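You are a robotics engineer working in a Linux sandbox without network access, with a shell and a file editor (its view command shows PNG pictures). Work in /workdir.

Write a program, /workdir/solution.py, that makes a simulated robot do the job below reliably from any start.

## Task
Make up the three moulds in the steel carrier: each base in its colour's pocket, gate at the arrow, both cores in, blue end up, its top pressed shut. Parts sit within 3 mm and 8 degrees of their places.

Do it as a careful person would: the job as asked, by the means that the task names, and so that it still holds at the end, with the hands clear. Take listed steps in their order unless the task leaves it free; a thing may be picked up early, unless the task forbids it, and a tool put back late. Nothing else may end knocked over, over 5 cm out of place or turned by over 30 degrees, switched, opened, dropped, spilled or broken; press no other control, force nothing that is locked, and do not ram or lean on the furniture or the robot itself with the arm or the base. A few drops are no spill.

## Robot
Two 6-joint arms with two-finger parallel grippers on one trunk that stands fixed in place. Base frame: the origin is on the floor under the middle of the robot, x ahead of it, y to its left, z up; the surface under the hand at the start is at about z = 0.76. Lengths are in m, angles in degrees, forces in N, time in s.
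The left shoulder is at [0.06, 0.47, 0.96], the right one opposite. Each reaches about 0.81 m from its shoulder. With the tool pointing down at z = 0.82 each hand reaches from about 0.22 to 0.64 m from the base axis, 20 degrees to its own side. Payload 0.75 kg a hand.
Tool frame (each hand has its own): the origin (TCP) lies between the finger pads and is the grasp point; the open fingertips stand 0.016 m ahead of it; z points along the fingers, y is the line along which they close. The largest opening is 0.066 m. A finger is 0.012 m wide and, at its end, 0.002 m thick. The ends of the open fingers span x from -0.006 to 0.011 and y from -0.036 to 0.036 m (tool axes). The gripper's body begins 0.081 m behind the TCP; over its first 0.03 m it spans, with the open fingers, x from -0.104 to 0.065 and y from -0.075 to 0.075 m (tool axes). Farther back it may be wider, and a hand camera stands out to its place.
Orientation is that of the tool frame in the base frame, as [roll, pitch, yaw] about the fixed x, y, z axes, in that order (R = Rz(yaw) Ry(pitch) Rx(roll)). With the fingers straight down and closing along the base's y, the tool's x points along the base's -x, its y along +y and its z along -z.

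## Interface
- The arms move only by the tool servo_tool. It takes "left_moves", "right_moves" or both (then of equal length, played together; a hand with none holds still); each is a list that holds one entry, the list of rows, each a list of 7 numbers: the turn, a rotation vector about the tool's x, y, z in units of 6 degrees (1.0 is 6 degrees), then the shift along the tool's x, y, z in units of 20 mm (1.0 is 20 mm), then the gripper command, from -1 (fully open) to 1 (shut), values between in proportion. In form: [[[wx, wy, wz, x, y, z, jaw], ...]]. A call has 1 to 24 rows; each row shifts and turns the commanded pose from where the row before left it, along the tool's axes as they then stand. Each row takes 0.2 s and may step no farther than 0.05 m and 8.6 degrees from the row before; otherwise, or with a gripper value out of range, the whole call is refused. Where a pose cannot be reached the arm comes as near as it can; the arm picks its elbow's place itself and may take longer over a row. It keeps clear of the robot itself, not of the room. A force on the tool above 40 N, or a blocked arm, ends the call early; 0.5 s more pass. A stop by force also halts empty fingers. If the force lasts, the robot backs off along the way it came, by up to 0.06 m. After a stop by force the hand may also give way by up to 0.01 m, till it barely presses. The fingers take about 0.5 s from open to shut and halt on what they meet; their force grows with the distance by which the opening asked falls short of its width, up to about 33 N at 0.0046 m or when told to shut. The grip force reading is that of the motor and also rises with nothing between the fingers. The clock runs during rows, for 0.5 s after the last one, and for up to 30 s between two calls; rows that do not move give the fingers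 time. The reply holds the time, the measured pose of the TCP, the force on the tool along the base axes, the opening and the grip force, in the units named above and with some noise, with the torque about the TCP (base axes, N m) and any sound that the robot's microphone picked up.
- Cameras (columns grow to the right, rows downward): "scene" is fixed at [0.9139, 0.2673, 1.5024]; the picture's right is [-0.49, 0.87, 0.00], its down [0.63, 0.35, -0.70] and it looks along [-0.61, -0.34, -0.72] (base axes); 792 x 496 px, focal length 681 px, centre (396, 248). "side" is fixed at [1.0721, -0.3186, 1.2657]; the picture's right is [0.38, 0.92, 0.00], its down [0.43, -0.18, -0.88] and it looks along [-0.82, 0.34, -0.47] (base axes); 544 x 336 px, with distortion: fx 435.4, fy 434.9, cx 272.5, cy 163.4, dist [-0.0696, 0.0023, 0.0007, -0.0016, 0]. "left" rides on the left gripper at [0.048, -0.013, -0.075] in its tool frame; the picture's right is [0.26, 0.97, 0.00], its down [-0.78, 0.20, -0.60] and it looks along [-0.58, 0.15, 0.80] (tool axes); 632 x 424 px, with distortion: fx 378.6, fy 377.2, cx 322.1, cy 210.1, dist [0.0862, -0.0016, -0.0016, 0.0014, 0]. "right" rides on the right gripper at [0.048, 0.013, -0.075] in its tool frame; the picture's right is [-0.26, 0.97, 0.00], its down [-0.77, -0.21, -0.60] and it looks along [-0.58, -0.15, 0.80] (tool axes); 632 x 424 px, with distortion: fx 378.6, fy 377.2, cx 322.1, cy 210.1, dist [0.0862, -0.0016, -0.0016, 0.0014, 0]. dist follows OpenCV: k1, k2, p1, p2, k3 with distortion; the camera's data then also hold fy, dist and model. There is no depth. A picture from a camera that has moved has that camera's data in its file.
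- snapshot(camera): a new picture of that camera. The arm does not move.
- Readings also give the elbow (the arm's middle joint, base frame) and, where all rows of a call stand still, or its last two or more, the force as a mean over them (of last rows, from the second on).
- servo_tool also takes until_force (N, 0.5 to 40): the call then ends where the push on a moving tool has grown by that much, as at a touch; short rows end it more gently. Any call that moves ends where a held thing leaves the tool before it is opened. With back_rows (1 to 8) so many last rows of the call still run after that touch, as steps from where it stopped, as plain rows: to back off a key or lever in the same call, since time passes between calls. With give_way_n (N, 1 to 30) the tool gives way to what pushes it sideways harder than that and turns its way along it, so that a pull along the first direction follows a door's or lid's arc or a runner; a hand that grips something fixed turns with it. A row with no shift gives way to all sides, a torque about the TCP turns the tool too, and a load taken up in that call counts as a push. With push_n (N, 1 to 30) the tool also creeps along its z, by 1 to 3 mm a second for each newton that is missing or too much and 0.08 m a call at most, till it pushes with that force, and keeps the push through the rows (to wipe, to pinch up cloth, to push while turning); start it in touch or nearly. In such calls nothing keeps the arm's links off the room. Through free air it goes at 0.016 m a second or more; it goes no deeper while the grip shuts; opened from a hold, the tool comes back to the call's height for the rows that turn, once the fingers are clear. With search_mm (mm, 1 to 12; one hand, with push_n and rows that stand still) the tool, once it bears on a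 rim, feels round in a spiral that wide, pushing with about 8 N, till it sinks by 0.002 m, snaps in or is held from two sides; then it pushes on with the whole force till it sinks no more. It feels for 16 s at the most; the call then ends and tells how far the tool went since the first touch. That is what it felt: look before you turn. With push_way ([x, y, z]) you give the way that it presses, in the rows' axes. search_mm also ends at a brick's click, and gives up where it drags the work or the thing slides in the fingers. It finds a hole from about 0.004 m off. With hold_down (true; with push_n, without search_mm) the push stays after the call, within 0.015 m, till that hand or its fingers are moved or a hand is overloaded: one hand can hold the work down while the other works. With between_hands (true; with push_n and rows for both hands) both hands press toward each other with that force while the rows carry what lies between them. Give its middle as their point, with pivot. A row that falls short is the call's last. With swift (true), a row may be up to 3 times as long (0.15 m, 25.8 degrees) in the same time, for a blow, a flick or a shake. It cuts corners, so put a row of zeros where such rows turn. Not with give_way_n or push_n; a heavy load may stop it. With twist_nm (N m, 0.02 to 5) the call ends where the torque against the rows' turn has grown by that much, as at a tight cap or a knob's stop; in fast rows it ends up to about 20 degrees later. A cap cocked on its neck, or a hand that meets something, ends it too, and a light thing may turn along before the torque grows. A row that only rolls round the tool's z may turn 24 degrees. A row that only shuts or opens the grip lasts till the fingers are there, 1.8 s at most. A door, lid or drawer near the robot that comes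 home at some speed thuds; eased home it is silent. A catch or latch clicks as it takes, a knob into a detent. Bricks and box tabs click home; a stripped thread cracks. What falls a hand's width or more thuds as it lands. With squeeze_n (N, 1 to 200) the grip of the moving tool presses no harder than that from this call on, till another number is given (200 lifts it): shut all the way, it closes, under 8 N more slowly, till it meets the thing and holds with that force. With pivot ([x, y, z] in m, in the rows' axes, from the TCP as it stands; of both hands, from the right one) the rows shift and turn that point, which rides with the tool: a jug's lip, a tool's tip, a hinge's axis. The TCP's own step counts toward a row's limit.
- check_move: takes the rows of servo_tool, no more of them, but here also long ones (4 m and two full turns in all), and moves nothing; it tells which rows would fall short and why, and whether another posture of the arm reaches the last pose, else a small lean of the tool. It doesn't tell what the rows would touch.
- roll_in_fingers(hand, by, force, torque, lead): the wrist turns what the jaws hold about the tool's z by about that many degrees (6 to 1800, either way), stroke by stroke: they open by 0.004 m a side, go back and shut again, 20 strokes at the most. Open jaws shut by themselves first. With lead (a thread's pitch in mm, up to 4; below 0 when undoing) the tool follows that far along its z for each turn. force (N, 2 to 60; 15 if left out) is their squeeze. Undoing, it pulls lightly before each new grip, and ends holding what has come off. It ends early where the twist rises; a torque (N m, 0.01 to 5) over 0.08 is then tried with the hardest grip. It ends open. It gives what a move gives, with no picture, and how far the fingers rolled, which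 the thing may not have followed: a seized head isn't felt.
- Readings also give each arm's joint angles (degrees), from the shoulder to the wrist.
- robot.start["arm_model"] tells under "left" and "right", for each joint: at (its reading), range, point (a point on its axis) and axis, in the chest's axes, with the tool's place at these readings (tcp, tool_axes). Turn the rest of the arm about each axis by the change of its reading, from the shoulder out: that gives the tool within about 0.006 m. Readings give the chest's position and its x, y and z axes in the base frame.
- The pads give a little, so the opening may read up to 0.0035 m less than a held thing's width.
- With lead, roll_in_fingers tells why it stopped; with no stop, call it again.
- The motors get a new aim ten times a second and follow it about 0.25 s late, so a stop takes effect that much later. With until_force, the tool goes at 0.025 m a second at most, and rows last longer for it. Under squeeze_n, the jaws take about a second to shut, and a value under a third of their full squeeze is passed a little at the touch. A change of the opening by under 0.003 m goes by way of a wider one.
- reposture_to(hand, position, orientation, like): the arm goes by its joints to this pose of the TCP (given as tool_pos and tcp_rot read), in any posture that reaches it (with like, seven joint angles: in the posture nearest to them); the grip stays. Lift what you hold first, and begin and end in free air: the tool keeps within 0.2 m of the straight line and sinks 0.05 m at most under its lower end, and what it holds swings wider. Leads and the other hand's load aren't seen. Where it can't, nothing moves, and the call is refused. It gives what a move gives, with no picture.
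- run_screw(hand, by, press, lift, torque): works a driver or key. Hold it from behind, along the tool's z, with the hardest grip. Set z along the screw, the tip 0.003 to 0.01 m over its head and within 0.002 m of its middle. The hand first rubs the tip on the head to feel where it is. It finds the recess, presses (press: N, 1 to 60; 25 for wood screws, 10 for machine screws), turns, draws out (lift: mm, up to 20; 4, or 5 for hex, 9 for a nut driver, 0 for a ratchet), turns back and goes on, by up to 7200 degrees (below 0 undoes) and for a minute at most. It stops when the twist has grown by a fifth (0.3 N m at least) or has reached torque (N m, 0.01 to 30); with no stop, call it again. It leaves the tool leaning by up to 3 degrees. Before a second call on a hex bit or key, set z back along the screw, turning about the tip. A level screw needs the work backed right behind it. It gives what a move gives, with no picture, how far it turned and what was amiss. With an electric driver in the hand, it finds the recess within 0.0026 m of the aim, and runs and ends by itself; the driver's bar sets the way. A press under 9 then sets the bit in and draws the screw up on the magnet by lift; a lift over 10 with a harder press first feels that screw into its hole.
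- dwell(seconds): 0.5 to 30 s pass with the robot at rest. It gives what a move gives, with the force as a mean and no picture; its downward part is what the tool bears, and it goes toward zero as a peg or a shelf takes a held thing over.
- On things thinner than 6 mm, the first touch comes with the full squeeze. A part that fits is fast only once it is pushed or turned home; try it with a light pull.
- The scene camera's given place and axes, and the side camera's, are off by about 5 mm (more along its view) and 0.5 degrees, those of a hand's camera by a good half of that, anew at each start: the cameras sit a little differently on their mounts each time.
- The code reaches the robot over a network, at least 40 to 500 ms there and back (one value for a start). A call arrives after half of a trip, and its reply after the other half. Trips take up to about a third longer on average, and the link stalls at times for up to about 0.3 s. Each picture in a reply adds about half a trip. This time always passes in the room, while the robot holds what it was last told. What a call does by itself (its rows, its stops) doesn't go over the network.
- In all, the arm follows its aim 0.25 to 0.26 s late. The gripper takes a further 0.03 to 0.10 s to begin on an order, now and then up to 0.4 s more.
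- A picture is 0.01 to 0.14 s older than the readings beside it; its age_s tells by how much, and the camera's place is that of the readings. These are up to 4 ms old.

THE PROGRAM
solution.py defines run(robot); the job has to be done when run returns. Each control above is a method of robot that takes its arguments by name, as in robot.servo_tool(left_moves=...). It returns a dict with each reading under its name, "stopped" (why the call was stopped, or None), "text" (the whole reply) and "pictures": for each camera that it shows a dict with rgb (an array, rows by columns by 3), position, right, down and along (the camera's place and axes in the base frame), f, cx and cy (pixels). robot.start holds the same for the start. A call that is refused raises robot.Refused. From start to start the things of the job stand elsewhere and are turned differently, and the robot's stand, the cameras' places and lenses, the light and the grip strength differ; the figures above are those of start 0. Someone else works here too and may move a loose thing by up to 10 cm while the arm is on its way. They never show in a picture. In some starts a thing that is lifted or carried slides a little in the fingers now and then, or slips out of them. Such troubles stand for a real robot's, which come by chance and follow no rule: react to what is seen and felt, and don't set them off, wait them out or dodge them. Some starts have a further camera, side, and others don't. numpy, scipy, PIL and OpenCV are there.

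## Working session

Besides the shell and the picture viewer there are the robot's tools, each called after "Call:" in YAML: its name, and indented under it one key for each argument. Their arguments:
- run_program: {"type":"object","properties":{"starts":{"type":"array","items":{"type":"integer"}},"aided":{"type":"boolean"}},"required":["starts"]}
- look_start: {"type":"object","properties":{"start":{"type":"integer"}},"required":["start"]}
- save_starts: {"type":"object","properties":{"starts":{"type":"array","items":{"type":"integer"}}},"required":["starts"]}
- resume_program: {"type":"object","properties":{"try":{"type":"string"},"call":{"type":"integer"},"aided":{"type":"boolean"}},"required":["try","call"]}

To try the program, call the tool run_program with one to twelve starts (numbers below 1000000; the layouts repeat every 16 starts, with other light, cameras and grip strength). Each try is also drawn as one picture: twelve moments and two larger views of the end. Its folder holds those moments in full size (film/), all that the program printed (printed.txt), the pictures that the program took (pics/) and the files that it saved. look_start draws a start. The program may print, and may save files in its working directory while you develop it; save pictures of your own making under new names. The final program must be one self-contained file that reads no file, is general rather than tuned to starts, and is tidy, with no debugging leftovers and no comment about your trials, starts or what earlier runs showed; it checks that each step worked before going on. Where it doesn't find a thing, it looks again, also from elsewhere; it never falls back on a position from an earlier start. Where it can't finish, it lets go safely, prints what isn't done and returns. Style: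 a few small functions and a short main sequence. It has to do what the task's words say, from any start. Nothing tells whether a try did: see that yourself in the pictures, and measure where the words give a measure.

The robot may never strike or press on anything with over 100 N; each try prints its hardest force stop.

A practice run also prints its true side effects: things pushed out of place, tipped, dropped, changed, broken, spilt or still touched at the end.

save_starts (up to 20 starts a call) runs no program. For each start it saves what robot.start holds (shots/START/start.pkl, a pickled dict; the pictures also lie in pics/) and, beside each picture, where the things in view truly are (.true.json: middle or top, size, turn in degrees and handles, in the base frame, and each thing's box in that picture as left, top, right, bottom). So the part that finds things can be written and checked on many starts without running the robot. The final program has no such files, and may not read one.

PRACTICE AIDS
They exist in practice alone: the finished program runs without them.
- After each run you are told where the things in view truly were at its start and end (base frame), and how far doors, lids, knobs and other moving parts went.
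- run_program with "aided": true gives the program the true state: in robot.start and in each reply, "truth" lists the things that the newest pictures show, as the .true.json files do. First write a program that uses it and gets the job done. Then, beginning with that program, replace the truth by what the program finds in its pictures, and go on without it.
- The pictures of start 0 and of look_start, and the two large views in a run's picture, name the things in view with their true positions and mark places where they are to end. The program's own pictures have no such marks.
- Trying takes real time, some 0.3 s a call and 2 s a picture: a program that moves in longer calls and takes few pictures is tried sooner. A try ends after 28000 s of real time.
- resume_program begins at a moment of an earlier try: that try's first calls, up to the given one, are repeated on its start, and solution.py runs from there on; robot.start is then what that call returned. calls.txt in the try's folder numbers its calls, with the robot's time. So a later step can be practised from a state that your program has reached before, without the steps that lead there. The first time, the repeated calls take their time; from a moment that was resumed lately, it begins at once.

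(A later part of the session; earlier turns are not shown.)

```bash
cd /workdir; cat src/4_arm.py src/5_bench.py
```

```text
# ---------------------------------------------------------------- the arms

DOWN = turn("y", np.pi)                                 # fingers down, camera looking ahead
FLANGE = turn("y", -np.pi / 2) @ DOWN
ROW_UNITS = np.array([6 * DEG] * 3 + [20 * MM] * 3)
JOINT_LOW = np.array([-120, -100, 16, -75, 18, -168]) * DEG
JOINT_HIGH = np.array([120, -10.5, 150, 75, 121, 168]) * DEG
STIFFNESS = np.array([43, 265, 227, 10, 37, 10])        # of the joints' motors, in N m per radian
# Likely size of an arm's errors: joint offsets, bending under load, camera mount, shoulder's place.
ERROR_SIZES = np.r_[np.array([1.5, 1.5, 1.5, 3, 3, 3, 0.7, 1.2, 0.7]) * DEG, spread(0.4, 0.4, 2.5, 3), [2 * MM] * 3]
WIDE_OPEN = 66 * MM
PAD = shift(3 * MM, 0, 13 * MM)                         # where the fingertips grip, in the tool frame
TIP = shift(3 * MM, 0, 16.5 * MM)
BODY = np.array([[x, y, z] for x0, x1, half, z in ((-104, -35, 28, -81), (-35, 35, 75, -81), (35, 65, 36, -70))
                 for x in np.linspace(x0, x1, 4) for y in np.linspace(-half, half, 7)]) * MM
TRUNK = 0.2                                             # the wrists keep this far from the robot's axis
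OVERHANG = (0.45, 0.33)                                 # beyond this corner hangs the wax injector's control box


def intrusion(tools):
    """How far the gripper's body reaches in toward the control box at these tool poses."""
    return np.maximum((apply(tools, BODY)[..., :2] - OVERHANG).min(-1).max(-1), 0)


class Arm:
    """One arm. Its joints are heading, shoulder, elbow, forearm roll, wrist pitch and wrist roll."""

    def __init__(self, robot, side):
        model = robot.start["arm_model"][side]
        joints = np.array(model["point"])
        self.robot, self.side, self.sign = robot, side, 1 if side == "left" else -1
        self.shoulder = joints[1] + robot.start["chest position"]
        self.links = norm([joints[3] - joints[1], joints[5] - joints[3], model["tcp"] - joints[5]], axis=1)
        self.take(robot.start)
        self.given_mount = self.mount = inv(self.forward(self.q)) @ camera_of(robot.start["pictures"][side])
        self.white = table_colour(robot.start["pictures"][side]["rgb"])
        self.errors, self.mount_score = np.zeros(len(ERROR_SIZES)), 0.6
        self.aim, self.aim_known, self.jaw = self.q, False, WIDE_OPEN
        self.extra_lead = np.zeros((2, 6))
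        self.held, self.in_hand = None, None
        self.rest = shift(0.28, 0.33 * self.sign, TABLE + 0.22) @ DOWN

    def take(self, reply):
        turned = Rotation.from_euler("xyz", reply[f"{self.side}_tcp_rot"], degrees=True).as_matrix()
        self.q = self.inverse(pose(turned, reply[f"{self.side}_tool_pos"]))
        self.opening = reply[f"{self.side}_gripper_width"]
        self.force, self.reply = reply[f"{self.side}_wrist_force"], reply

    def forward(self, q):
        q, (upper, fore, hand) = np.moveaxis(q, -1, 0), self.links
        return (shift(*self.shoulder) @ turn("z", q[0]) @ turn("y", q[1]) @ shift(upper) @ turn("y", q[2]) @ shift(fore)
                @ turn("x", q[3]) @ turn("y", q[4]) @ turn("x", q[5]) @ shift(hand) @ FLANGE)

    def inverse(self, T):
        upper, fore, hand = self.links
        x, y, z = np.moveaxis(T[..., :3, 3] - hand * T[..., :3, 2] - self.shoulder, -1, 0)
        elbow = np.arccos(np.clip((x * x + y * y + z * z - upper ** 2 - fore ** 2) / (2 * upper * fore), -1, 0.985))
        heading = np.arctan2(y, x)
        pitch = -np.arctan2(z, np.hypot(x, y)) - np.arctan2(fore * np.sin(elbow), upper + fore * np.cos(elbow))
        W = turn("y", -pitch - elbow) @ turn("z", -heading) @ T @ FLANGE.T
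        return np.stack([heading, pitch, elbow, np.arctan2(W[..., 1, 0], -W[..., 2, 0]),
                         np.arccos(np.clip(W[..., 0, 0], -1, 1)), np.arctan2(W[..., 0, 1], W[..., 0, 2])], -1)

    @staticmethod
    def misreading(q, errors):
        """By how much the joints truly stand beyond their readings q."""
        upper, fore, hand = np.cos([q[..., 1], q[..., 1] + q[..., 2], q[..., 1] + q[..., 2] + q[..., 4]])
        bending = np.stack([upper + fore - 1.6, fore - 0.8, hand], -1) * errors[6:9]
        return errors[:6] + bending @ np.eye(6)[[1, 2, 4]]

    def camera(self, q, errors=None):
        errors = self.errors if errors is None else errors
        return shift(*errors[15:]) @ self.forward(q + self.misreading(q, errors)) @ exp(errors[9:15]) @ self.given_mount

    @property
    def tool(self):
        """The true pose of the tool."""
        return self.camera(self.q) @ inv(self.mount)

    def joints(self, T):
        """The readings at which the tool truly has the pose T."""
        true = self.inverse(shift(*-self.errors[15:]) @ T @ self.mount @ inv(exp(self.errors[9:15]) @ self.given_mount))
        return true - self.misreading(true - self.misreading(true, self.errors), self.errors)

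    def room(self, T):
        """How far the joints are from their limits at the pose T; below zero it is out of reach."""
        q, wrist = self.joints(T), T[..., :2, 3] - self.links[2] * T[..., :2, 2]
        return np.minimum(np.minimum(q - JOINT_LOW, JOINT_HIGH - q).min(-1), 5 * (norm(wrist, axis=-1) - TRUNK))

    def lowest(self, T):
        """How low the gripper, or what it holds, hangs at the pose T."""
        points = [BODY, finger(self.jaw, -1), finger(self.jaw, 1)]
        if self.held:
            points.append(replace(self.held, T=self.in_hand).corners())
        return apply(T, np.concatenate(points))[..., 2].min(-1)

    def lead(self, q, way):
        """How far the command has to lie beyond q against weight and friction, for joints going that way."""
        lever = self.links[0] * np.cos(q[1]) + self.links[1] * np.cos(q[1] + q[2])
        sag = np.array([0, 2.9 * lever, 0.27, 0, 0.05, 0]) * DEG
        friction = np.array([0.17, 0.3 + 1.5 * lever, 0.3, 0.15, 0.28, 0.15]) * DEG
        return way * friction - sag + np.where(way > 0, *self.extra_lead) * abs(way)

    def send(self, aims):
        """Plays commanded joint angles as rows; tells whether they ran to their end."""
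        path = [self.aim]
        for aim in aims:
            distance, angle = apart(self.forward(path[-1]), self.forward(aim))
            path += list(np.linspace(path[-1], aim, 2 + int(max(distance / 0.045, angle / (7.8 * DEG))))[1:])
        poses = self.forward(np.array(path))
        rows = np.c_[log(inv(poses[:-1]) @ poses[1:]) / ROW_UNITS, np.full(len(path) - 1, 1 - 2 * self.jaw / WIDE_OPEN)]
        for first in range(0, len(rows), 24):
            try:
                self.take(self.robot.servo_tool(**{f"{self.side}_moves": [rows[first:first + 24].tolist()]}))
            except self.robot.Refused:
                self.aim = path[first]
                return False
            if self.reply["stopped"]:
                self.aim, self.aim_known = self.q + self.lead(self.q, 0), False
                return False
        self.aim = path[-1]
        return True

    def path(self, T, pace):
        """Joint readings on the way to T, easing out, and lifted where the tool would dip between the ends."""
        goal = self.joints(T)
        count = 2 + int(max(apart(self.tool, T)[0] / pace, abs(goal - self.q).max() / (6 * DEG)))
        share = np.sin(np.linspace(0, np.pi / 2, count + 1))
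        tools = self.camera(self.q + np.outer(share, goal - self.q)) @ inv(self.mount)
        lowest = self.lowest(tools)
        return self.joints(shift(z=np.maximum(np.interp(share, (0, 1), lowest[[0, -1]]) - lowest - MM, 0)) @ tools)

    def go(self, T, pace=20 * MM, free=True):
        """Moves the tool to T. In free air it learns the joints' friction as it goes."""
        path = self.path(T, pace)
        ways = np.sign(np.diff(path, axis=0)) * (np.ptp(path, axis=0) > 0.05 * DEG)
        if not self.send([np.where(way, q + self.lead(q, way), self.aim) for q, way in zip(path[1:], ways)]):
            return False
        if free and np.all(ways == ways[0]):
            self.extra_lead = np.clip(self.extra_lead + 0.4 * (path[-1] - self.q) * [ways[0] > 0, ways[0] < 0], -DEG, DEG)
        return True

    def settle(self, T, within=0.7 * MM, tries=5):
        """Goes to T and corrects until the tool reads that it is there."""
        for _ in range(tries):
            now = self.tool
            miss = now[:3, 3] - T[:3, 3]
            if norm(miss * [1, 1, 0.3]) < within and apart(now, T)[1] < 0.8 * DEG:
                break
            if not self.go(T):
                return False
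        return True

    def lower(self, T, free=False):
        """Sinks to T in short steps, each a gentle push at most; returns how far above T it stays."""
        extra = 0
        while (above := self.tool[2, 3] - T[2, 3]) > 2 * MM and extra < 5 * MM:
            self.go(shift(z=max(above - 6 * MM, 0) - extra) @ T, 5 * MM, free)
            stalled = self.tool[2, 3] - T[2, 3] > above - 1.5 * MM
            extra = stalled * (extra + (5 if self.force[2] > 5 else 2.5) * MM)
        return above

    def push(self, T, force):
        """Pushes straight down at the pose T: each joint is led by as much as it gives under that force."""
        q = self.joints(T)
        heights = (self.forward(q + 1e-4 * np.eye(7, 6)) @ TIP)[:, 2, 3]
        aim = q + self.lead(q, 0) - force * (heights[:6] - heights[6]) / 1e-4 / STIFFNESS
        return self.send(np.linspace(self.aim, aim, 4)[1:])

    def swing(self, T):
        """Goes to T through free air by the joints, which also makes the command known anew."""
        goal = self.joints(T)
        goal += self.lead(goal, 0)
        aim = self.forward(goal)
        try:
            self.take(self.robot.reposture_to(hand=self.side, position=aim[:3, 3].tolist(),
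                                              orientation=Rotation.from_matrix(aim[:3, :3]).as_euler("xyz", True).tolist()))
        except self.robot.Refused:
            return self.go(T)
        self.aim, self.aim_known = goal, not self.reply["stopped"]
        return self.aim_known

    def open_to(self, opening):
        self.jaw = min(opening, WIDE_OPEN)
        return self.send([self.aim])

    def picture(self):
        """A new picture from the hand's camera; the joint readings are renewed from its place."""
        picture = self.robot.snapshot(camera=self.side)["pictures"][self.side]
        self.q = self.inverse(camera_of(picture) @ inv(self.given_mount))
        return picture

    def shot(self, picture, opening):
        camera = self.camera(self.inverse(camera_of(picture) @ inv(self.given_mount)))
        return Shot(picture, self.white, camera, camera @ inv(self.mount), opening)

    def viewpoint(self, x, y, height, heading, lean=0):
        """A tool pose that shows the table at x, y; heading and lean are in degrees."""
        facing = turn("z", heading * DEG) @ turn("y", lean * DEG) @ DOWN
        return shift(x, y, TABLE) @ facing @ shift(0.3 * height - 0.015, z=-height)

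    def rise(self, z):
        """Lifts the tool straight up until nothing of it hangs below the height z."""
        lift = z - self.lowest(self.tool)
        return lift < 8 * MM or self.go(shift(z=lift) @ self.tool)

    def park(self):
        if apart(self.tool, self.rest)[0] > 0.05:
            self.rise(TABLE + 0.085)
            self.go(self.rest, 30 * MM)


# ---------------------------------------------------------------- what is known of the table

# The left hand's views of the table (x, y, height, heading, lean); the right hand's mirror them.
WIDE_VIEWS = [(0.31, 0.28, 0.22, -20, 12), (0.33, 0.09, 0.23, 0, 15), (0.45, 0.11, 0.21, -10, 5),
              (0.42, 0.23, 0.21, -80, 10), (0.36, 0.14, 0.21, -170, 10)]
# Views of single things for calibration: height, heading, lean.
CLOSE_VIEWS = [(0.12, -120, 0), (0.11, -50, 0), (0.13, -5, -20), (0.14, 70, -10), (0.12, 20, 15)]
CELL, GRID_START, GRID_SHAPE = 2 * MM, np.array([0.05, -0.6]), (375, 600)
GRID = np.moveaxis(np.indices(GRID_SHAPE), 0, -1) * CELL + GRID_START
SURE = 4                                                # the most evidence for bare table that a cell keeps
# How far a thing may be from where it is expected: a known one, a seated one, a new one, a dropped one.
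# The carrier and what sits in it are held so tightly that a glimpse of one corner cannot shift them.
KNOWN = dict.fromkeys(SIZE, spread(0.4, 3, 3, 1.5)) | {"carrier": spread(0.07, 0.12, 0.22, 0.15)}
SNUG = dict.fromkeys(SIZE, spread(0.07, 0.2, 0.15, 0.1)) | {"top": spread(0.2, 0.3, 0.2, 0.35)}
FLAT, ASKEW = spread(0.5, 20, 10, 1.5), spread(12, 20, 10, 5)
FLOORS = TABLE + np.array([0, 10, 20, 32, 48]) * MM       # what a dropped thing may come to rest on


def sighting(arm, shot, thing):
    """What one picture tells about an arm's errors: joints, thing, its pose from the camera, weight."""
    axes = np.kron(np.eye(2), thing.T[:3, :3])
    doubt = inv(axes.T @ thing.weight @ axes + np.eye(6)) + np.diag(spread(0.4, 0.15, 0.3, 0.4) ** 2)
    return arm, arm.q, (thing.kind, thing.colour), shot.view @ thing.T, np.linalg.cholesky(inv(doubt)).T


def calibrate(arms, sightings):
    """Finds the arms' errors with which all sighted things lie still and flat on the table."""
    owners, q, names, seen, weights = zip(*sightings)
    q, seen, weights, count = np.array(q), np.array(seen), np.array(weights), len(arms) * len(ERROR_SIZES)
    which = np.unique([" ".join(name) for name in names], return_inverse=True)[1]

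    def poses(scaled):
        cameras = [arm.camera(q, errors * ERROR_SIZES) for arm, errors in zip(arms, scaled.reshape(len(arms), -1))]
        return np.array([cameras[arms.index(arm)][k] for k, arm in enumerate(owners)]) @ seen

    def misses(guess):
        x, y, yaw = guess[count:].reshape(-1, 3)[which].T
        steps = log(inv(poses(guess[:count])) @ shift(x, y, TABLE) @ turn("z", yaw))
        return np.r_[(weights @ steps[..., None]).ravel(), guess[:count]]

    scaled = np.concatenate([arm.errors / ERROR_SIZES for arm in arms])
    now = poses(scaled)
    places = np.c_[now[:, :2, 3], now[:, :2, 0]]
    places = [np.median(places[which == k], 0) for k in range(which.max() + 1)]
    guess = np.r_[scaled, np.ravel([(x, y, np.arctan2(sin, cos)) for x, y, cos, sin in places])]
    for loss in "soft_l1", "cauchy":
        guess = least_squares(misses, guess, loss=loss, f_scale=2.5, x_scale="jac", max_nfev=25).x
    for arm, errors in zip(arms, guess[:count].reshape(len(arms), -1)):
        arm.errors = errors * ERROR_SIZES


def survey(arms):
    """Shows both hands the table, finds their fingers and errors, and returns the pictures."""
    sightings, pictures = [], []

    def view(arm, T):
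        arm.go(T, 30 * MM)
        pictures.append((arm, arm.picture()))
        shot = arm.shot(pictures[-1][1], arm.opening)
        fingers = fit_fingers(shot, arm.opening)
        if fingers[1] > arm.mount_score:
            arm.mount, arm.mount_score = inv(shot.view @ fingers[0]), fingers[1]
        things = discover(shot, [], POCKETS, spread(4, 20, 20, 20), stances=[True])
        sightings.extend(sighting(arm, shot, thing) for thing in things)
        return {(thing.kind, thing.colour): thing.middle for thing in things}

    for arm in arms:
        arm.swing(arm.rest)
    for arm in arms:
        places = {}
        for x, y, height, heading, lean in WIDE_VIEWS:
            places |= view(arm, arm.viewpoint(x, y * arm.sign, height, heading * arm.sign, lean))
        for index, (height, heading, lean) in enumerate(CLOSE_VIEWS):
            views = [arm.viewpoint(x, y, height, heading * arm.sign, lean) for x, y, _ in places.values()]
            views = sorted((T for T in views if arm.room(T) > 0 and not intrusion(T)),
                           key=lambda T: norm(T[:3, 3] - arm.shoulder))
            if views:
                view(arm, views[-1 if index < 4 else len(views) // 2])
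        arm.park()
    if sightings:
        calibrate(arms, sightings)
    return pictures


def cells(points):
    """The row and column in the table's grid below each point."""
    index = np.clip(np.rint((points[..., :2] - GRID_START) / CELL), 0, np.array(GRID_SHAPE) - 1).astype(int)
    return index[..., 0], index[..., 1]


def grid_outline(points):
    return cv2.convexHull(np.int32(cells(points)[::-1]).T.copy())


def disc(radius):
    return cv2.getStructuringElement(cv2.MORPH_ELLIPSE, (2 * round(radius / CELL) + 1,) * 2)


class Bench:
    """The things on the table as last seen, and where the table is bare."""

    def __init__(self, arms):
        self.arms, self.things = arms, []
        self.plain = np.zeros(GRID_SHAPE, np.float32)   # the evidence for and against bare table
        self.table = np.zeros(GRID_SHAPE, np.uint8)     # where things have stood, and all between
        self.hints = []                                 # paint and place of what may be a lost thing
        self.visited, self.failed = [], []              # places searched, tool poses that did not work

    @property
    def bare(self):
        return self.plain > 0

    def find(self, kind, colour=None, holder=None):
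        return [thing for thing in self.things
                if thing.kind == kind and colour in (None, thing.colour) and holder in (None, thing.holder)]

    def others(self, *things):
        return [thing for thing in self.things if thing not in things]

    def group(self, thing):
        """A thing with all that is seated in it."""
        return [thing] + [part for rider in self.things if rider.holder is thing for part in self.group(rider)]

    def put(self, thing, T):
        move = T @ inv(thing.T)
        for part in self.group(thing):
            part.T = move @ part.T

    def forget(self, thing):
        self.things = self.others(*self.group(thing))
        self.hints.append((thing.colour, *thing.middle[:2]))

    def missing(self):
        """The paints of the things that are not on the map."""
        paints = [colour for colour in POCKETS if not (self.find("carrier") and self.find("base", colour) and self.find("top", colour))]
        return paints + ["blue"] * (sum(len(self.find(kind)) - COUNT[kind] for kind in CORES) < 0)

    def look(self, arm, in_seat=False):
        shot = arm.shot(arm.picture(), arm.opening)
        if arm.held:
            self.follow_held(arm, shot, in_seat)
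        self.update(shot, arm.held)
        return shot

    def follow_held(self, arm, shot, in_seat):
        """Measures how the held thing sits in the fingers. In its seat too little of it shows to tell much."""
        thing, pads, scene = arm.held, shot.tool @ PAD, self.others(arm.held)
        thing.T = shot.tool @ arm.in_hand
        doubt = np.array([DEG] * 3 + [MM] * 3) * (0.3 if in_seat else 1.5)
        seen = fit(shot, [thing], scene, doubt, pads, (12, 6, 3, 3))
        if seen.score < 0.7 and not in_seat:
            doubt = np.array([2 * DEG, 8 * DEG, 2 * DEG, 4 * MM, 1.5 * MM, 4 * MM])
            slides = [shift(z=-drop * MM) @ pads @ turn("y", pitch * DEG) @ inv(pads)
                      for pitch, drop in product((-15, 0, 15), (0, 5, 10))]
            slid = [fit(shot, [replace(thing, T=slide @ thing.T)], scene, doubt, pads, (24, 12, 6, 3, 3)) for slide in slides]
            least = 0.6 * outlines(shot, [thing], scene)[3]
            slid = [option for option in slid if option.score > seen.score + 0.15 and outlines(shot, [option], scene)[3] > least]
            seen = max(slid, key=lambda option: option.score, default=seen)
        thing.T, thing.score, arm.in_hand = seen.T, seen.score, inv(shot.tool) @ seen.T

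    def update(self, shot, held=None):
        """Corrects the map by a picture: follows the known things, drops those gone, adds new ones."""
        seen = [None]
        for thing in [thing for kind in SIZE for thing in self.find(kind) if thing is not held]:
            if self.follow(shot, thing, may_be_gone=thing.holder in seen):
                seen.append(thing)
        for kind, colour, holder in self.free_seats():
            lost = colour in self.missing() if kind in CORES else not self.find(kind, colour)
            if lost and (new := self.seated(shot, kind, colour, holder)):
                self.add(new)
        for new in discover(shot, self.things, self.missing(), FLAT):
            self.add(new)
        self.note_hints(shot)
        self.mark_bare(shot)

    def add(self, new):
        """Puts a thing on the map. If there is only one like it, it has left its old place."""
        same = self.find(new.kind, new.colour) if new.kind not in CORES else []
        if not any(arm.held in same for arm in self.arms):
            new.holder = next((holder for holder in self.holders_for(new) if sits_in(new, holder)), None)
            self.things = self.others(*same) + [new]

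    def follow(self, shot, thing, may_be_gone):
        """Moves a thing to where the picture shows it, or forgets it if it is plainly gone; tells if it shows."""
        move, single = settled(thing) @ inv(thing.T), len(self.group(thing)) == 1
        group, scene = [replace(part, T=move @ part.T) for part in self.group(thing)], self.others(*self.group(thing))
        points, _, _, visible = outlines(shot, group, scene)
        if len(points) < 25 or not near(shot, points.mean(0)) or (visible < 0.3 and single and thing.kind != "carrier"):
            return False
        if thing.holder:
            seen = fit(shot, group, scene, SNUG[thing.kind], reaches=(6, 3))
        else:
            seen = fit(shot, group, scene, KNOWN[thing.kind])
        thing.score = seen.score
        if seen.score > 0.55:
            self.put(thing, seen.T)
        elif single and may_be_gone and seen.score < 0.3 and visible > (0.4 if thing.holder or thing.kind == "carrier" else 0.6):
            self.forget(thing)
        return seen.score > 0.55

    def free_seats(self):
        """The seats that are ready for a thing, as its kind and colour and the holder."""
        seats = [("base", colour, carrier) for carrier in self.find("carrier") for colour in POCKETS
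                 if not self.find("base", colour, carrier)]
        for base in (base for base in self.find("base") if base.holder and not self.find("top", holder=base)):
            seats += [(kind, "blue", base) for kind in CORES if not self.find(kind, holder=base)] or [("top", base.colour, base)]
        return seats

    def holders_for(self, thing):
        return [holder for kind, colour, holder in self.free_seats() if (kind, colour) == (thing.kind, thing.colour)]

    def seated(self, shot, kind, colour, holder):
        """The thing in this seat, if the picture shows it there."""
        thing = Thing(kind, colour, seat_of(kind, holder, colour))
        seen = fit(shot, [thing], self.things, 4 * SNUG[kind], reaches=(5, 3, 3))
        shown = outlines(shot, [seen], self.things)[3] > 0.3 and near(shot, seen.middle) and marks(shot, seen) >= 0.5
        return seen if shown and seen.score > 0.7 and sits_in(seen, holder) else None

    def note_hints(self, shot):
        """Notes the patches of paint that no known thing explains."""
        taken = silhouettes(shot, self.things, 6) | shot.blind
        for paint in *POCKETS, "blue":
            for blob in blobs(shot, paint, taken):
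                x, y, _, area = footprint(shot, blob, TABLE + 20 * MM)
                if (60 < area < 1200 if paint == "blue" else 600 < area < 8000) and norm(shot.eye - [x, y, TABLE]) < 0.5:
                    self.hints.append((paint, x, y))

    def identify(self, shot, thing):
        """Decides anew from a close picture what a loose thing is and how it lies; None if it is gone."""
        matches = thing in self.things and thing.score > 0.55
        for new in discover(shot, self.others(thing), [thing.colour], FLAT, [True] if matches and thing.upright else [True, False]):
            if new.kind != "carrier" and norm(new.middle - thing.middle) < 15 * MM:
                new.T = min(twins(new.kind, new.T), key=lambda T: apart(T, thing.T)[1])
                self.things = self.others(thing)
                self.add(new)
                return new
        return thing if matches else None

    def mark_bare(self, shot):
        """Counts where a picture shows a wide stretch of plain table, and less where not, as shadows come and go."""
        light = cv2.GaussianBlur(shot.layers[LIGHT], (0, 0), 1.2)
        contrast = cv2.morphologyEx(light, cv2.MORPH_GRADIENT, np.ones((5, 5))) / (light + 0.1)
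        plain = (contrast < 0.12) & (light > 0.35) & (np.hypot(*shot.layers[DARK + 1:LIGHT]) < 0.12 * light)
        points = np.c_[GRID.reshape(-1, 2), np.full(self.plain.size, TABLE)]
        close = np.flatnonzero(norm(points - shot.eye, axis=1) < min(0.38, 1.6 * (shot.eye[2] - TABLE)))
        pixels = shot.project(points[close])
        covered = shot.blind | shot.cover([thing.corners() for thing in self.things], 8)
        shown = ~shot.within(covered, pixels) & (apply(shot.view, points[close])[:, 2] > 0.02)
        wide, close = np.ones(GRID_SHAPE, np.uint8), close[shown]
        wide.flat[close] = shot.within(plain, pixels[shown])
        wide = cv2.morphologyEx(wide, cv2.MORPH_OPEN, disc(14 * MM))
        self.plain.flat[close] = np.clip(self.plain.flat[close] + np.where(wide.flat[close], 1, -0.5), -1.5, SURE)
        for thing in self.things:
            if thing.kind in ("base", "top") and thing.corners()[:, 2].min() < TABLE + 2 * MM:
                cv2.fillConvexPoly(self.plain, grid_outline(thing.corners()), SURE)
        if self.things:
            cv2.fillConvexPoly(self.table, grid_outline(np.concatenate([thing.corners() for thing in self.things])), 1)

    def heights(self, without, margin):
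        """A map of how high the things stand above the table, each widened by the margin."""
        heights = np.zeros(GRID_SHAPE, np.float32)
        for thing in sorted(self.others(without), key=lambda thing: thing.corners()[:, 2].max()):
            cv2.fillConvexPoly(heights, grid_outline(thing.corners()), float(thing.corners()[:, 2].max() - TABLE))
        return cv2.dilate(heights, disc(margin))

    def travel_height(self):
        """The height at which the fingers, or what they hold, clear all that stands on the table."""
        held = [arm.held for arm in self.arms]
        return max([TABLE + 32 * MM] + [thing.corners()[:, 2].max() for thing in self.others(*held)]) + 25 * MM
```

```bash
cd /workdir; cat src/6_plan.py src/7_job.py; cat dev/hook.py
```

```text
# ---------------------------------------------------------------- planning

GRIP_HEIGHT = {"base": 15 * MM, "top": 10 * MM, "broad": 25.5 * MM, "narrow": 25.5 * MM}
PLAY = 10 * MM                                          # how much wider than a thing the fingers open


@dataclass
class Move:
    """One pick and place. Its goal is the seat, in the holder's frame, or with no holder a bare spot."""
    cost: float
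    thing: Thing
    arm: Arm
    grip: np.ndarray
    width: float
    goal: np.ndarray
    holder: Thing


@cache
def grips(kind):
    """The ways to grip a thing: tool poses in its frame, widths between the fingers and costs.

    The last column tells where the camera looks along a core, and so cannot see how it leans.
    """
    across = {0: shift(z=GRIP_HEIGHT[kind]) @ turn("z", 90 * DEG), 1: shift(z=GRIP_HEIGHT[kind]),
              2: shift(z=SIZE[kind][2] / 2 * MM) @ turn("x", 90 * DEG)}
    axes = [axis for axis in across if SIZE[kind][axis] * MM + PLAY < WIDE_OPEN]
    found = [(across[axis] @ DOWN @ turn("z", flip * DEG) @ turn("y", pitch * DEG) @ shift(z=-shallow * MM) @ inv(PAD),
              SIZE[kind][axis] * MM, 0.1 * shallow + 0.05 * axis, kind in CORES and pitch > 5)
             for axis, pitch, flip, shallow in product(axes, range(-180, 180, 5), (0, 180), (0, 2.5))]
    return [np.array(column) for column in zip(*found)]


@cache
def finger_points(opening):
    """Points on the outside of both fingers, in the tool frame."""
    levels = [(16.5 - up, np.interp(up, (0, 56), (-2, -22)), np.interp(up, (0, 56), (8, 19)), 1.7 + 0.44 * up)
              for up in (0, 5, 11, 18, 28, 40, 56)]
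    return np.array([[x, side * (opening / 2 / MM + y), z] for z, x0, x1, thick in levels
                     for x in np.linspace(x0, x1, 3) for y in (0, thick) for side in (-1, 1)]) * MM


def grip_costs(bench, kind, T, maps):
    """What each arm's each grip costs on a thing at the pose T; infinite where it cannot be done."""
    poses, widths, extra, blind = grips(kind)
    tools, costs = T @ poses, np.full((len(bench.arms), len(poses)), np.inf)
    tilt = np.arccos(np.clip(-tools[:, 2, 2], -1, 1))
    usable = (tilt < 52 * DEG) & (abs(tools[:, 2, 1]) < 0.5)
    for width in np.unique(widths[usable]):
        which = np.flatnonzero(usable & (widths == width))
        fingers = apply(tools[which], finger_points(width + PLAY))
        body = apply(tools[which], BODY)
        hit, tight, risky = [[(points[..., 2] < TABLE + heights[cells(points)] + gap).any(1) for points, gap in
                              ((fingers, 0.5 * MM), (body, 8 * MM))] for heights in maps]
        cost = extra[which] + 0.2 * blind[which] + 0.5 * (tilt[which] / (30 * DEG)) ** 2
        cost += 0.4 * np.any(tight, 0) + 0.3 * risky[0] + 1.0 * risky[1] + 100 * intrusion(tools[which]) ** 2
        for failed in bench.failed:
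            cost += 0.6 * ((norm(tools[which, :3, 3] - failed[:3, 3], axis=1) < 15 * MM) & (tools[which, :3, 0] @ failed[:3, 0] > 0.9))
        for index, arm in enumerate(bench.arms):
            room = np.minimum(arm.room(tools[which]), arm.room(shift(z=0.06) @ tools[which]))
            costs[index, which] = np.where(np.any(hit, 0) | (room < 0), np.inf, cost + 0.4 * np.exp(-room / (6 * DEG)))
    return costs.ravel()


def bare_spots(bench, thing, heights):
    """Places with room to put a thing down, the best for handing it from arm to arm first."""
    def room(mask):
        return cv2.distanceTransform(np.uint8(mask), cv2.DIST_L2, 5) * CELL

    regions = cv2.connectedComponents(np.uint8(room(bench.bare | (bench.heights(None, 20 * MM) > 0)) > 10 * MM))[1]
    table = (regions == regions[cells(thing.middle)]) & (room(bench.table) > thing.size[1] / 2)
    spare = table * room(bench.bare & (heights == 0)) - max(norm(thing.size[:2]) / 2, 22 * MM)
    stretch = np.max([norm(GRID - arm.shoulder[:2], axis=2) for arm in bench.arms], 0)
    worth = np.where(spare > 0, 2 * np.minimum(spare, 12 * MM) - np.maximum(stretch, 0.56), -np.inf)
    spots = []
    while len(spots) < 12 and worth.max() > -0.8:
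        best = np.unravel_index(worth.argmax(), GRID_SHAPE)
        spots.append((*GRID[best], 0.3 * np.exp(-spare[best] / (6 * MM))))
        worth[norm(GRID - GRID[best], axis=2) < (12 + 4 * len(spots)) * MM] = -np.inf
    return spots


def plan(bench, thing, holders):
    """The first move of the cheapest way to seat a thing in one of the holders, or None. A fallen one is stood up first."""
    heights = bench.heights(thing, 2 * MM)
    maps = heights, bench.heights(thing, 6 * MM), np.where(bench.bare, 0, 25 * MM)
    places = [(T, holder, 0.0) for holder in holders for T in twins(thing.kind, seat_of(thing.kind, holder, thing.colour))]
    seats, start = len(places), grip_costs(bench, thing.kind, levelled(thing), maps)
    unseen = np.tile(4.0 * grips(thing.kind)[3], len(bench.arms))
    costs = [1.5 * grip_costs(bench, thing.kind, T, maps) + unseen for T, _, _ in places]
    if np.min(start + costs) > 1.5 or not thing.upright:
        faces = FACES[:1] if thing.upright else FACES[:5]
        places += [(resting(thing.kind, x, y, yaw * DEG, face), None, crowded) for (x, y, crowded), yaw, face
                   in product(bare_spots(bench, thing, heights), range(0, 360, 30), faces)]
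        costs += [crowded + grip_costs(bench, thing.kind, T, maps) for T, _, crowded in places[seats:]]
    costs = np.array(costs)
    remaining = np.r_[np.zeros(seats), np.full(len(places) - seats, np.inf)]
    for _ in range(3):
        remaining[seats:] = 1 + (costs[seats:] + (costs + remaining[:, None]).min(0)).min(1)
    totals = 1 + start + costs + remaining[:, None]
    totals[:0 if thing.upright else seats] = np.inf
    place, choice = np.unravel_index(totals.argmin(), totals.shape)
    arm, grip = divmod(choice, len(grips(thing.kind)[0]))
    (poses, widths, _, _), (goal, holder, _) = grips(thing.kind), places[place]
    if np.isfinite(totals.min()):
        return Move(totals.min(), thing, bench.arms[arm], poses[grip], widths[grip], inv(holder.T) @ goal if holder else goal, holder)


# ---------------------------------------------------------------- the job

ENTRY = {"base": 8 * MM, "top": 14 * MM, "broad": 18 * MM, "narrow": 18 * MM}    # depth of each seat
PRESS_FORCES = (8, 16, 24, 32, 32)
ROUNDS = 50                                             # steps of work at the most; the job takes about 20
SEARCH_PLACES = [*product((0.3, 0.42, 0.54), np.arange(-0.36, 0.37, 0.12)), (0.32, 0.46), (0.32, -0.46)]
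CHANCE = np.random.default_rng(0)


def travel(bench, arm, T):
    """Brings the tool above the pose T, passing over everything with what it holds."""
    for other in bench.arms:
        if other is not arm:
            other.park()
    z = bench.travel_height()
    return (arm.rise(z) and (arm.aim_known or arm.swing(shift(z=15 * MM) @ arm.tool))
            and arm.go(shift(z=max(z - arm.lowest(T), 0)) @ T, 30 * MM))


def look_at(bench, x, y, height):
    """Shows a place on the table to the hand that reaches it best, each time from another side."""
    views = [(abs(lean) + 20 * CHANCE.random() + 100 * norm(T[:3, 3] - arm.shoulder), arm, T)
             for arm, heading, lean in product(bench.arms, range(-180, 180, 30), range(-30, 31, 15))
             if arm.room(T := arm.viewpoint(x, y, height, heading, lean)) > 0 and not intrusion(T)]
    if views:
        _, arm, T = min(views, key=lambda view: view[0])
        arm.jaw = WIDE_OPEN
        if apart(arm.tool, T)[0] > 0.15:
            arm.park()
        travel(bench, arm, T)
        return bench.look(arm)


def search(bench, looks):
    """Looks for the things that are not on the map: at each hint of them, then all over the table."""
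    def been_there(x, y):
        return sum(np.hypot(x - a, y - b) < 25 * MM for a, b in bench.visited)

    for _ in range(looks):
        paints = bench.missing()
        if not paints:
            bench.hints, bench.visited = [], []
            return
        places = [(been_there(x, y), x, y, 0.13) for paint, x, y in bench.hints if paint in paints]
        places += [(2 * been_there(x, y) + 1.5, x, y, 0.21) for x, y in SEARCH_PLACES]
        _, x, y, height = min(places, key=lambda place: place[0] + np.hypot(place[1] - 0.42, place[2]))
        bench.visited.append((x, y))
        if (shot := look_at(bench, x, y, height)) and been_there(x, y) > 1:
            for new in discover(shot, bench.things, bench.missing(), ASKEW, floors=FLOORS):
                bench.add(new)


def review(bench):
    """Takes a fresh look at each loose thing, and at the table between the arms."""
    for thing in bench.things[:]:
        if thing.kind != "carrier" and not thing.holder and (shot := look_at(bench, *thing.middle[:2], 0.13)):
            bench.identify(shot, thing)
    for y in -0.1, 0, 0.1:
        look_at(bench, 0.34, y, 0.19)


def pick(bench, move):
    """Looks closely at the thing and, if it is as planned, grips it. Tells whether it is held."""
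    arm, planned = move.arm, levelled(move.thing)
    arm.jaw = WIDE_OPEN
    travel(bench, arm, shift(z=55 * MM) @ planned @ move.grip @ shift(move.thing.size[1] / 2))
    thing = bench.identify(bench.look(arm), move.thing)
    if thing is None or thing.kind != move.thing.kind or np.any(np.greater(apart(thing.T, planned), (10 * MM, 12 * DEG))):
        return False
    arm.jaw = min(move.width + PLAY, WIDE_OPEN)
    depth = thing.corners()[:, 2].max() - (levelled(thing) @ move.grip @ PAD)[2, 3] + 6 * MM
    arm.go(shift(z=depth + 6 * MM) @ levelled(thing) @ move.grip)
    bench.look(arm)
    target = levelled(thing) @ move.grip
    if thing in bench.things and thing.score > 0.55:
        arm.settle(shift(z=depth + 3 * MM) @ target, 2 * MM)
        if arm.lower(target, free=True) < 3 * MM:
            arm.settle(target, 1.2 * MM, 4)
            arm.open_to(0)
            if -5 * MM < arm.opening - move.width < 2 * MM:
                arm.held, arm.in_hand, thing.seen_from = thing, inv(arm.tool) @ levelled(thing), Thing.seen_from
                return True
            arm.open_to(move.width + PLAY)
    bench.failed.append(target)
    arm.go(shift(z=30 * MM) @ arm.tool)
    return False


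class Carry:
    """A held thing on its way to its goal, which moves with the holder's place on the map."""

    def __init__(self, bench, move):
        self.bench, self.arm, self.thing, self.width = bench, move.arm, move.arm.held, move.width
        self.origin, self.holder, self.relative = levelled(self.thing), move.holder, move.goal

    @property
    def goal(self):
        return self.holder.T @ self.relative if self.holder else self.relative

    @property
    def miss(self):
        """The turn and shift, in the base's axes, by which the thing is off its goal."""
        now, goal = self.arm.tool @ self.arm.in_hand, self.goal
        return np.r_[log(now @ inv(goal))[:3], (now - goal)[:3, 3]]

    @property
    def held(self):
        return self.arm.opening > self.width - 6 * MM

    def target(self, above):
        return shift(z=above) @ self.goal @ inv(self.arm.in_hand)

    def look(self):
        """Renews all poses by a picture; tells whether the thing is still held and can reach its goal."""
        if self.held:
            self.bench.look(self.arm)
        return (self.held and self.thing.score > 0.4 and self.holder in (None, *self.bench.things)
                and self.arm.room(self.target(0)) > -3 * DEG)

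    def arrive(self):
        """Brings the thing high over its goal. A base or a top hides its seat, so it stops beside it for a look."""
        if self.holder and self.thing.kind not in CORES and POCKETS[self.thing.colour]:
            beside = (self.holder.holder or self.holder).T[:3, 0] * POCKETS[self.thing.colour]
            stops = [shift(*side * beside) @ self.target(30 * MM) for side in (-1, 1)]
            for stop in [stop for stop in stops if self.arm.room(stop) > 0][:1]:
                travel(self.bench, self.arm, stop)
                self.look()
        if self.held:
            travel(self.bench, self.arm, self.target(30 * MM))
        return self.look()

    def line_up(self, above, aside):
        """Brings the thing over its goal, and that much aside, until a picture shows it there."""
        for _ in range(4):
            self.arm.go(shift(*aside) @ self.target(above))
            self.arm.settle(shift(*aside) @ self.target(above), 0.6 * MM, 4)
            if not self.look():
                return False
            if norm(self.miss[3:5] - aside) < 0.8 * MM and norm(self.miss[:3]) < 1.2 * DEG:
                break
        return True

    def insert(self):
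        """Tries, at points on a small spiral, until the thing has sunk into its seat; tells whether it has."""
        entry = ENTRY[self.thing.kind]
        for attempt in range(12):
            aside = 0.45 * MM * np.sqrt(attempt) * np.array([np.cos(2.4 * attempt), np.sin(2.4 * attempt)])
            if not ((attempt % 3 or self.arrive()) and self.line_up(entry + 4 * MM, aside)):
                break
            for _ in range(3):
                self.arm.lower(shift(*aside) @ self.target(-3 * MM))
                self.bench.look(self.arm, in_seat=True)
                if not self.held or not 2 * MM < self.miss[5] < entry - 2 * MM:
                    break
                aside = np.zeros(2)
            if self.held and self.miss[5] < 0.42 * entry:
                return True
        self.bench.failed.append(self.target(0))
        return False

    def set_down(self):
        """Stands the thing on its goal if that is a clear spot, else on another one or back where it was."""
        def clear(T):
            below = cells(replace(self.thing, T=T).corners())
            return self.arm.room(T @ inv(self.arm.in_hand)) > -DEG and not heights[below].any() and bench.bare[below].all()

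        bench = self.bench
        for attempts_left in range(3, -1, -1):
            heights = bench.heights(self.thing, 2 * MM)
            if not self.held:
                return
            if self.holder or not clear(self.goal):
                face = max(FACES, key=lambda face: face[2, :3] @ self.goal[2, :3])
                spots = (resting(self.thing.kind, x, y, yaw * DEG, face) for (x, y, _), yaw
                         in product(bare_spots(bench, self.thing, heights), range(0, 360, 30)))
                self.holder, self.relative = None, next(filter(clear, spots), self.origin)
            self.arrive()
            heights = bench.heights(self.thing, 2 * MM)
            if self.held and (clear(self.goal) or self.relative is self.origin or not attempts_left):
                self.arm.go(self.target(10 * MM))
                self.look()
                if self.arm.lower(self.target(-3 * MM)) < 9 * MM:
                    return
                cv2.fillConvexPoly(bench.plain, grid_outline(replace(self.thing, T=self.goal).corners()), -1)

    def release(self):
        """Opens the fingers and backs off to where the camera shows the thing."""
        arm = self.arm
        self.thing.T = self.goal if self.thing.holder else arm.tool @ arm.in_hand
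        arm.held = None
        arm.open_to(self.width + PLAY)
        arm.go(shift(z=30 * MM) @ arm.tool, 10 * MM)
        arm.jaw = WIDE_OPEN
        arm.go(shift(z=15 * MM) @ arm.tool @ shift(self.thing.size[1] / 2))


def place(bench, move):
    """Carries the held thing to its goal, lets it go there and checks how it sits."""
    carry = Carry(bench, move)
    arm, thing = carry.arm, carry.thing
    arm.go(shift(z=30 * MM) @ arm.tool, 10 * MM)
    if carry.look() and move.holder and carry.insert():
        thing.holder = move.holder
    else:
        carry.set_down()
    dropped = not carry.held
    carry.release()
    thing.score = 0.0
    if not dropped:
        bench.look(arm)
    if thing.score < 0.55 or (thing.holder and not sits_in(thing, thing.holder)):
        bench.forget(thing)


def press(bench, top):
    """Presses a top home with the shut fingertips; tells whether it has come down on its base."""
    touches = [(abs(pitch) + 30 * np.exp(-room / (6 * DEG)) + 500 * intrusion(top.T @ T), arm, T)
               for arm, heading, pitch in product(bench.arms, range(0, 360, 30), range(-30, 31, 5))
               for T in [shift(0, -3 * MM, top.size[2]) @ turn("z", heading * DEG) @ DOWN @ turn("y", pitch * DEG) @ inv(TIP)]
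               if (room := arm.room(levelled(top) @ T)) > 0]
    if not touches:
        return False
    _, arm, touch = min(touches, key=lambda option: option[0])
    arm.jaw = WIDE_OPEN
    travel(bench, arm, shift(z=40 * MM) @ levelled(top) @ touch)
    bench.look(arm)
    if top in bench.things and top.score > 0.55:
        home = seat_of("top", top.holder, top.colour) @ touch
        arm.open_to(0)
        arm.settle(shift(z=6 * MM) @ home, 2 * MM)
        arm.go(home, 4 * MM, free=False)
        for force in PRESS_FORCES:
            if not arm.push(home, force):
                break
        top.shut = arm.force[2] > 0.7 * max(PRESS_FORCES) and arm.tool[2, 3] - home[2, 3] < MM
        arm.go(shift(z=40 * MM) @ home, 10 * MM)
        arm.open_to(WIDE_OPEN)
        bench.look(arm)
    if top in bench.things and not (top.score > 0.55 and sits_in(top, top.holder)):
        bench.forget(top)
    return top.shut and top in bench.things


def next_move(bench):
    """The cheapest move of those next in turn: bases, cores, tops. A thing that lies on others goes first."""
    for kinds in ["base"], CORES, ["top"]:
        moves = [plan(bench, thing, bench.holders_for(thing)) for thing in bench.things
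                 if thing.kind in kinds and not thing.holder and bench.holders_for(thing)]
        if any(moves):
            return min(filter(None, moves), key=lambda move: (not bench.heights(move.thing, 0)[cells(move.thing.middle)], move.cost))


def unfinished(bench):
    """What is still to be done, in words."""
    left = []
    for colour in POCKETS:
        base = next((base for base in bench.find("base", colour) if base.holder), None)
        left += [f"{colour} base not in its pocket"] * (base is None)
        left += [f"no {kind} core in the {colour} base" for kind in CORES if not (base and bench.find(kind, holder=base))]
        left += [f"{colour} top not pressed shut"] * (not any(top.shut for top in bench.find("top", colour)))
    return left


def work(bench):
    """Does one step of the job; tells whether there was one that could be done."""
    search(bench, 8)
    if move := next_move(bench):
        if pick(bench, move):
            place(bench, move)
    elif not any([press(bench, top) for top in bench.find("top") if top.holder and not top.shut]):
        review(bench)
        return False
    return True


def run(robot):
    arms = [Arm(robot, "left"), Arm(robot, "right")]
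    bench = Bench(arms)
    for arm, picture in survey(arms):
        bench.update(arm.shot(picture, WIDE_OPEN))
    idle = 0
    for _ in range(ROUNDS):
        idle = 0 if work(bench) else idle + 1
        if idle > 5 or not unfinished(bench):
            break
    for arm in arms:
        arm.park()
    print("Not done: " + "; ".join(unfinished(bench)) if unfinished(bench) else "All three moulds are made up.")
"""development wrapper: logs what the program does"""
import sys;sys.path.insert(0,'/workdir/dev')
import dbg,pickle,numpy as np,time,cv2,os,traceback
np.set_printoptions(precision=1,suppress=True,linewidth=220,sign=' ')
def install(S,robot):
    f=open('log.txt','w',buffering=1); os.makedirs('o',exist_ok=True); st=dict(n=0,clock=0,truth=None,calls=0)
    def P(*a): print('%4d'%st['clock'],*a,file=f)
    def d(t): 
        return '%s/%s %s y%.0f t%.0f s%.2f%s'%(t.kind,t.colour[:2],(t.middle-[0,0,S.TABLE])*1000,np.degrees(np.arctan2(t.T[1,0],t.T[0,0])),np.degrees(np.arccos(np.clip(t.T[2,2],-1,1))),t.score,' in '+t.holder.colour if t.holder else ' sunk'*bool(t.seen_from>S.TABLE))
    def rel(A,B): return S.log(S.inv(A)@B)*([57.3]*3+[1000]*3)
    def wrap(o,name,after=None,before=None):
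        g=getattr(o,name)
        def h(*a,**k):
            b=before(*a,**k) if before else None
            r=g(*a,**k)
            if after: after(r,b,*a,**k)
            return r
        setattr(o,name,h)
    def take(r,b,a,reply):
        st['clock']=reply['clock']
        if reply.get('stopped'): P('   STOP',reply['stopped'])
        for l in reply.get('text','').split('\n'):
            if any(w in l.lower() for w in('sound','click','thud','short','slid','slip')): P('   TEXT',l[:200])
    wrap(S.Arm,'take',take)
    def go(r,b,a,T,*x,**k):
        t=a.tool; P('    go',a.side[0],'z%.1f'%((T[2,3]-S.TABLE)*1000),'err',(t-T)[:3,3]*1000,'%.1f'%np.degrees(S.apart(t,T)[1]),'F',np.array(a.reply[a.side+'_wrist_force']),'w%.1f'%(a.opening*1000),'' if k.get('free',x[1] if len(x)>1 else True) else 'contact')
    wrap(S.Arm,'go',go)
    wrap(S.Arm,'push',lambda r,b,a,T,f:P('    push',f,'tip',((a.tool@S.TIP)[:3,3]-[0,0,.76])*1000,'moved',rel(b,a.tool),'F',np.array(a.force),'M',np.array(a.reply[a.side+'_wrist_torque'])*10,'dq',np.degrees(a.aim-a.q)),lambda a,T,f:a.tool)
    wrap(S.Arm,'open_to',lambda r,b,a,w:P('    jaw %.1f -> %.1f F%.0f'%(w*1000,a.opening*1000,a.reply[a.side+'_finger_force'])))
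    ids={}
    def snapmap(B): return [{**t.__dict__,'weight':None,'id':ids.setdefault(t,len(ids)),'holder':ids.setdefault(t.holder,len(ids)) if t.holder else None} for t in B.things]
    def upd0(B,shot,held=None):
        c=st.get('carry'); a=[a for a in B.arms if np.allclose(a.tool,shot.tool,atol=1e-4)]
        pickle.dump(dict(pic={k:v for k,v in shot.picture.items() if k!='rgb'},camera=S.inv(shot.view),tool=shot.tool,opening=a[0].opening if a else .066,side=a[0].side if a else None,
            things=snapmap(B),held=ids.get(held),holder=ids.get(c.holder) if c and held else None,truth=st['truth'],clock=st['clock']),open('o/look%03d.pkl'%(st['n']+1),'wb'))
        return {t:t.T.copy() for t in B.things}
    def upd(r,old,B,shot,held=None):
        st['n']+=1; cv2.imwrite('o/%03d.jpg'%st['n'],dbg.overlay(S,shot,B.things,1.25)[...,::-1])
        P('  look',st['n'],' '.join('%s%s %.2f%s'%(t.kind[:2],t.colour[:2],t.score,(t.T-old[t])[:3,3]*1000) for t in B.things if t in old and not np.allclose(t.T,old[t]) and (t.kind=='carrier' or np.linalg.norm(shot.tool[:2,3]-t.middle[:2])<0.05)))
        for t in B.things:
            if t not in old: P('    NEW',d(t))
        for t in old:
            if t not in B.things: P('    LOST',d(t))
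        st['B']=B
    wrap(S.Bench,'update',upd,upd0)
    wrap(S.Bench,'follow_held',lambda r,b,B,a,shot,i:(P('    held %.2f'%a.held.score,(a.in_hand-b)[:3,3]*1000,rel(b,a.in_hand)[:3])),lambda B,a,shot,i:a.in_hand.copy())
    wrap(S.Carry,'__init__',lambda r,b,c,*a:st.update(carry=c))
    wrap(S.Bench,'look',lambda r,b,B,a,in_seat=False:P('    miss',st['carry'].miss*([57.3]*3+[1000]*3),tr(st['carry'].thing,st['carry'].holder)) if in_seat else None)
    wrap(S.Carry,'look',lambda r,b,c:P('    miss',c.miss*([57.3]*3+[1000]*3),tr(c.thing,c.holder)))
    wrap(S,'look_at',None,lambda B,x,y,h:P('SEARCH',B.missing(),'%.3f %.3f %.2f'%(x,y,h)))
    def snap(r,b,*a,**k):
        if r.get('truth'): st['truth']=r['truth']
    wrap(robot,'snapshot',snap)
    def tr(t,h):
        T=st['truth']
        if not T: return ''
        T=T['things'] if isinstance(T,dict) else T
        def f(t):
            c=[u for u in T if (t.kind in u['name'].split()) and (t.kind in S.CORES+('carrier',) or t.colour in u['name'])]
            return min(c,key=lambda u:np.linalg.norm(np.array(u['centre'])-t.middle)) if c else None
        a=f(t); b=f(h) if h else None
        if a is None: return ''
        o='TRUE tilt %s yaw %s z %.0f'%(a['tilt'],a['yaw'],(a['centre'][2]-.76)*1000)
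        if b: o+=' rel %s est %s z %.1f'%((np.array(a['centre'])-b['centre'])[:2]*1000,(t.middle-h.middle)[:2]*1000,(t.middle[2]-.76)*1000)
        return o
    wrap(S.Bench,'identify',lambda r,b,B,shot,t:P('    identify',d(r) if r else None,'same' if r is t else ''))
    wrap(S,'least_squares',lambda r,b,*a,**k:st.update(res=r.fun))
    def cal(r,b,arms,si):
        n=len(si); r=st['res'][:6*n].reshape(n,6); P('calib',[sum(s[0] is a for s in si) for a in arms],'med',np.median(abs(r),0),'out',int((abs(r).max(1)>5).sum()))
        for a in arms: P('  ',a.side,'%.2f'%a.mount_score,a.errors*np.r_[[57.3]*12,[1000]*6])
    wrap(S,'calibrate',cal)
    wrap(S,'survey',lambda r,b,arms:pickle.dump(dict(start=robot.start,pics=[(a.side,p) for a,p in r]),open('survey.pkl','wb')))
    def nm(m,b,B):
        try: pickle.dump(dict(things=[{**t.__dict__,'holder':B.things.index(t.holder) if t.holder else None} for t in B.things],bare=B.bare,plain=B.plain,table=B.table,arms=[(a.errors,a.mount) for a in B.arms]),open('o/state%03d.pkl'%st['n'],'wb'))
        except Exception as e: P('nostate',e)
        if m is None: P('NO MOVE'); return
        G=m.holder.T@m.goal if m.holder else m.goal; t=m.thing.T@m.grip; g=G@m.grip
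        P('MOVE',m.arm.side,d(m.thing),'->',m.holder.colour if m.holder else 'spot',G[:2,3]*1000,'cost %.2f'%m.cost,'tilt %.0f %.0f'%tuple(np.degrees(np.arccos(np.clip([-t[2,2],-g[2,2]],-1,1)))),'w%.0f'%(m.width*1000),'q',np.degrees(m.arm.joints(g)).round(),'cpu %.1f'%(time.process_time()-b))
    wrap(S,'next_move',nm,lambda B:time.process_time())
    wrap(S,'pick',lambda r,b,B,m:P('  picked' if r else '  NOT PICKED'))
    wrap(S,'press',lambda r,b,B,t:P('  PRESS',t.colour,t.shut,'' if t in B.things else 'gone','%.2f'%t.score,rel(S.seat_of('top',t.holder,t.colour),t.T),tr(t,t.holder)))
    wrap(S.Carry,'set_down',None,lambda c:P('  NOTE set_down instead') if c.holder else None)
    def pl(r,t,B,m):
        P('  PLACED' if t.holder is m.holder and t in B.things else '  NOT PLACED',d(t),rel(S.seat_of(t.kind,m.holder,t.colour),t.T) if m.holder else rel(m.goal,t.T),tr(t,m.holder))
    wrap(S,'place',pl,lambda B,m:m.arm.held)
    S.P=P; S.d=d; S.rel=rel; S.wrap=wrap; S.st=st
    return st
def run(robot,setup=None):
    S=dbg.load(); st=install(S,robot)
    if setup: setup(S)
    try: S.run(robot)
    except Exception: S.P(traceback.format_exc()); print(traceback.format_exc()[-600:])
    for t in st['B'].things: S.P('END',S.d(t))
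    print('seated',sum(t.holder is not None for t in st['B'].things),'cpu %.0f'%time.process_time())

def restore(S,robot,run,state=None):
    """arms and bench as they were in an earlier try"""
    import glob
    run=glob.glob('/workdir/runs/'+run+'*')[0]; now=robot.start
    f=sorted(glob.glob(run+'/o/state*.pkl'))[-1] if state is None else run+'/o/state%03d.pkl'%state
    D=pickle.load(open(f,'rb'))
    class R: start=pickle.load(open(run+'/survey.pkl','rb'))['start']
    arms=[S.Arm(R,h) for h in('left','right')]
    for a,(e,m) in zip(arms,D['arms']):
        a.robot=robot; a.errors,a.mount=e,m
        if now is not None and a.side+'_tool_pos' in now: a.take(now); a.aim=a.q+a.lead(a.q,0)
    B=S.Bench(arms); B.things=[S.Thing(**t) for t in D['things']]; B.plain=D.get('plain',np.float32(np.where(D['bare'],3,-1)))
    if 'table' in D: B.table=D['table']
    for t in B.things: t.holder=None if t.holder is None else B.things[t.holder]
    return B
```

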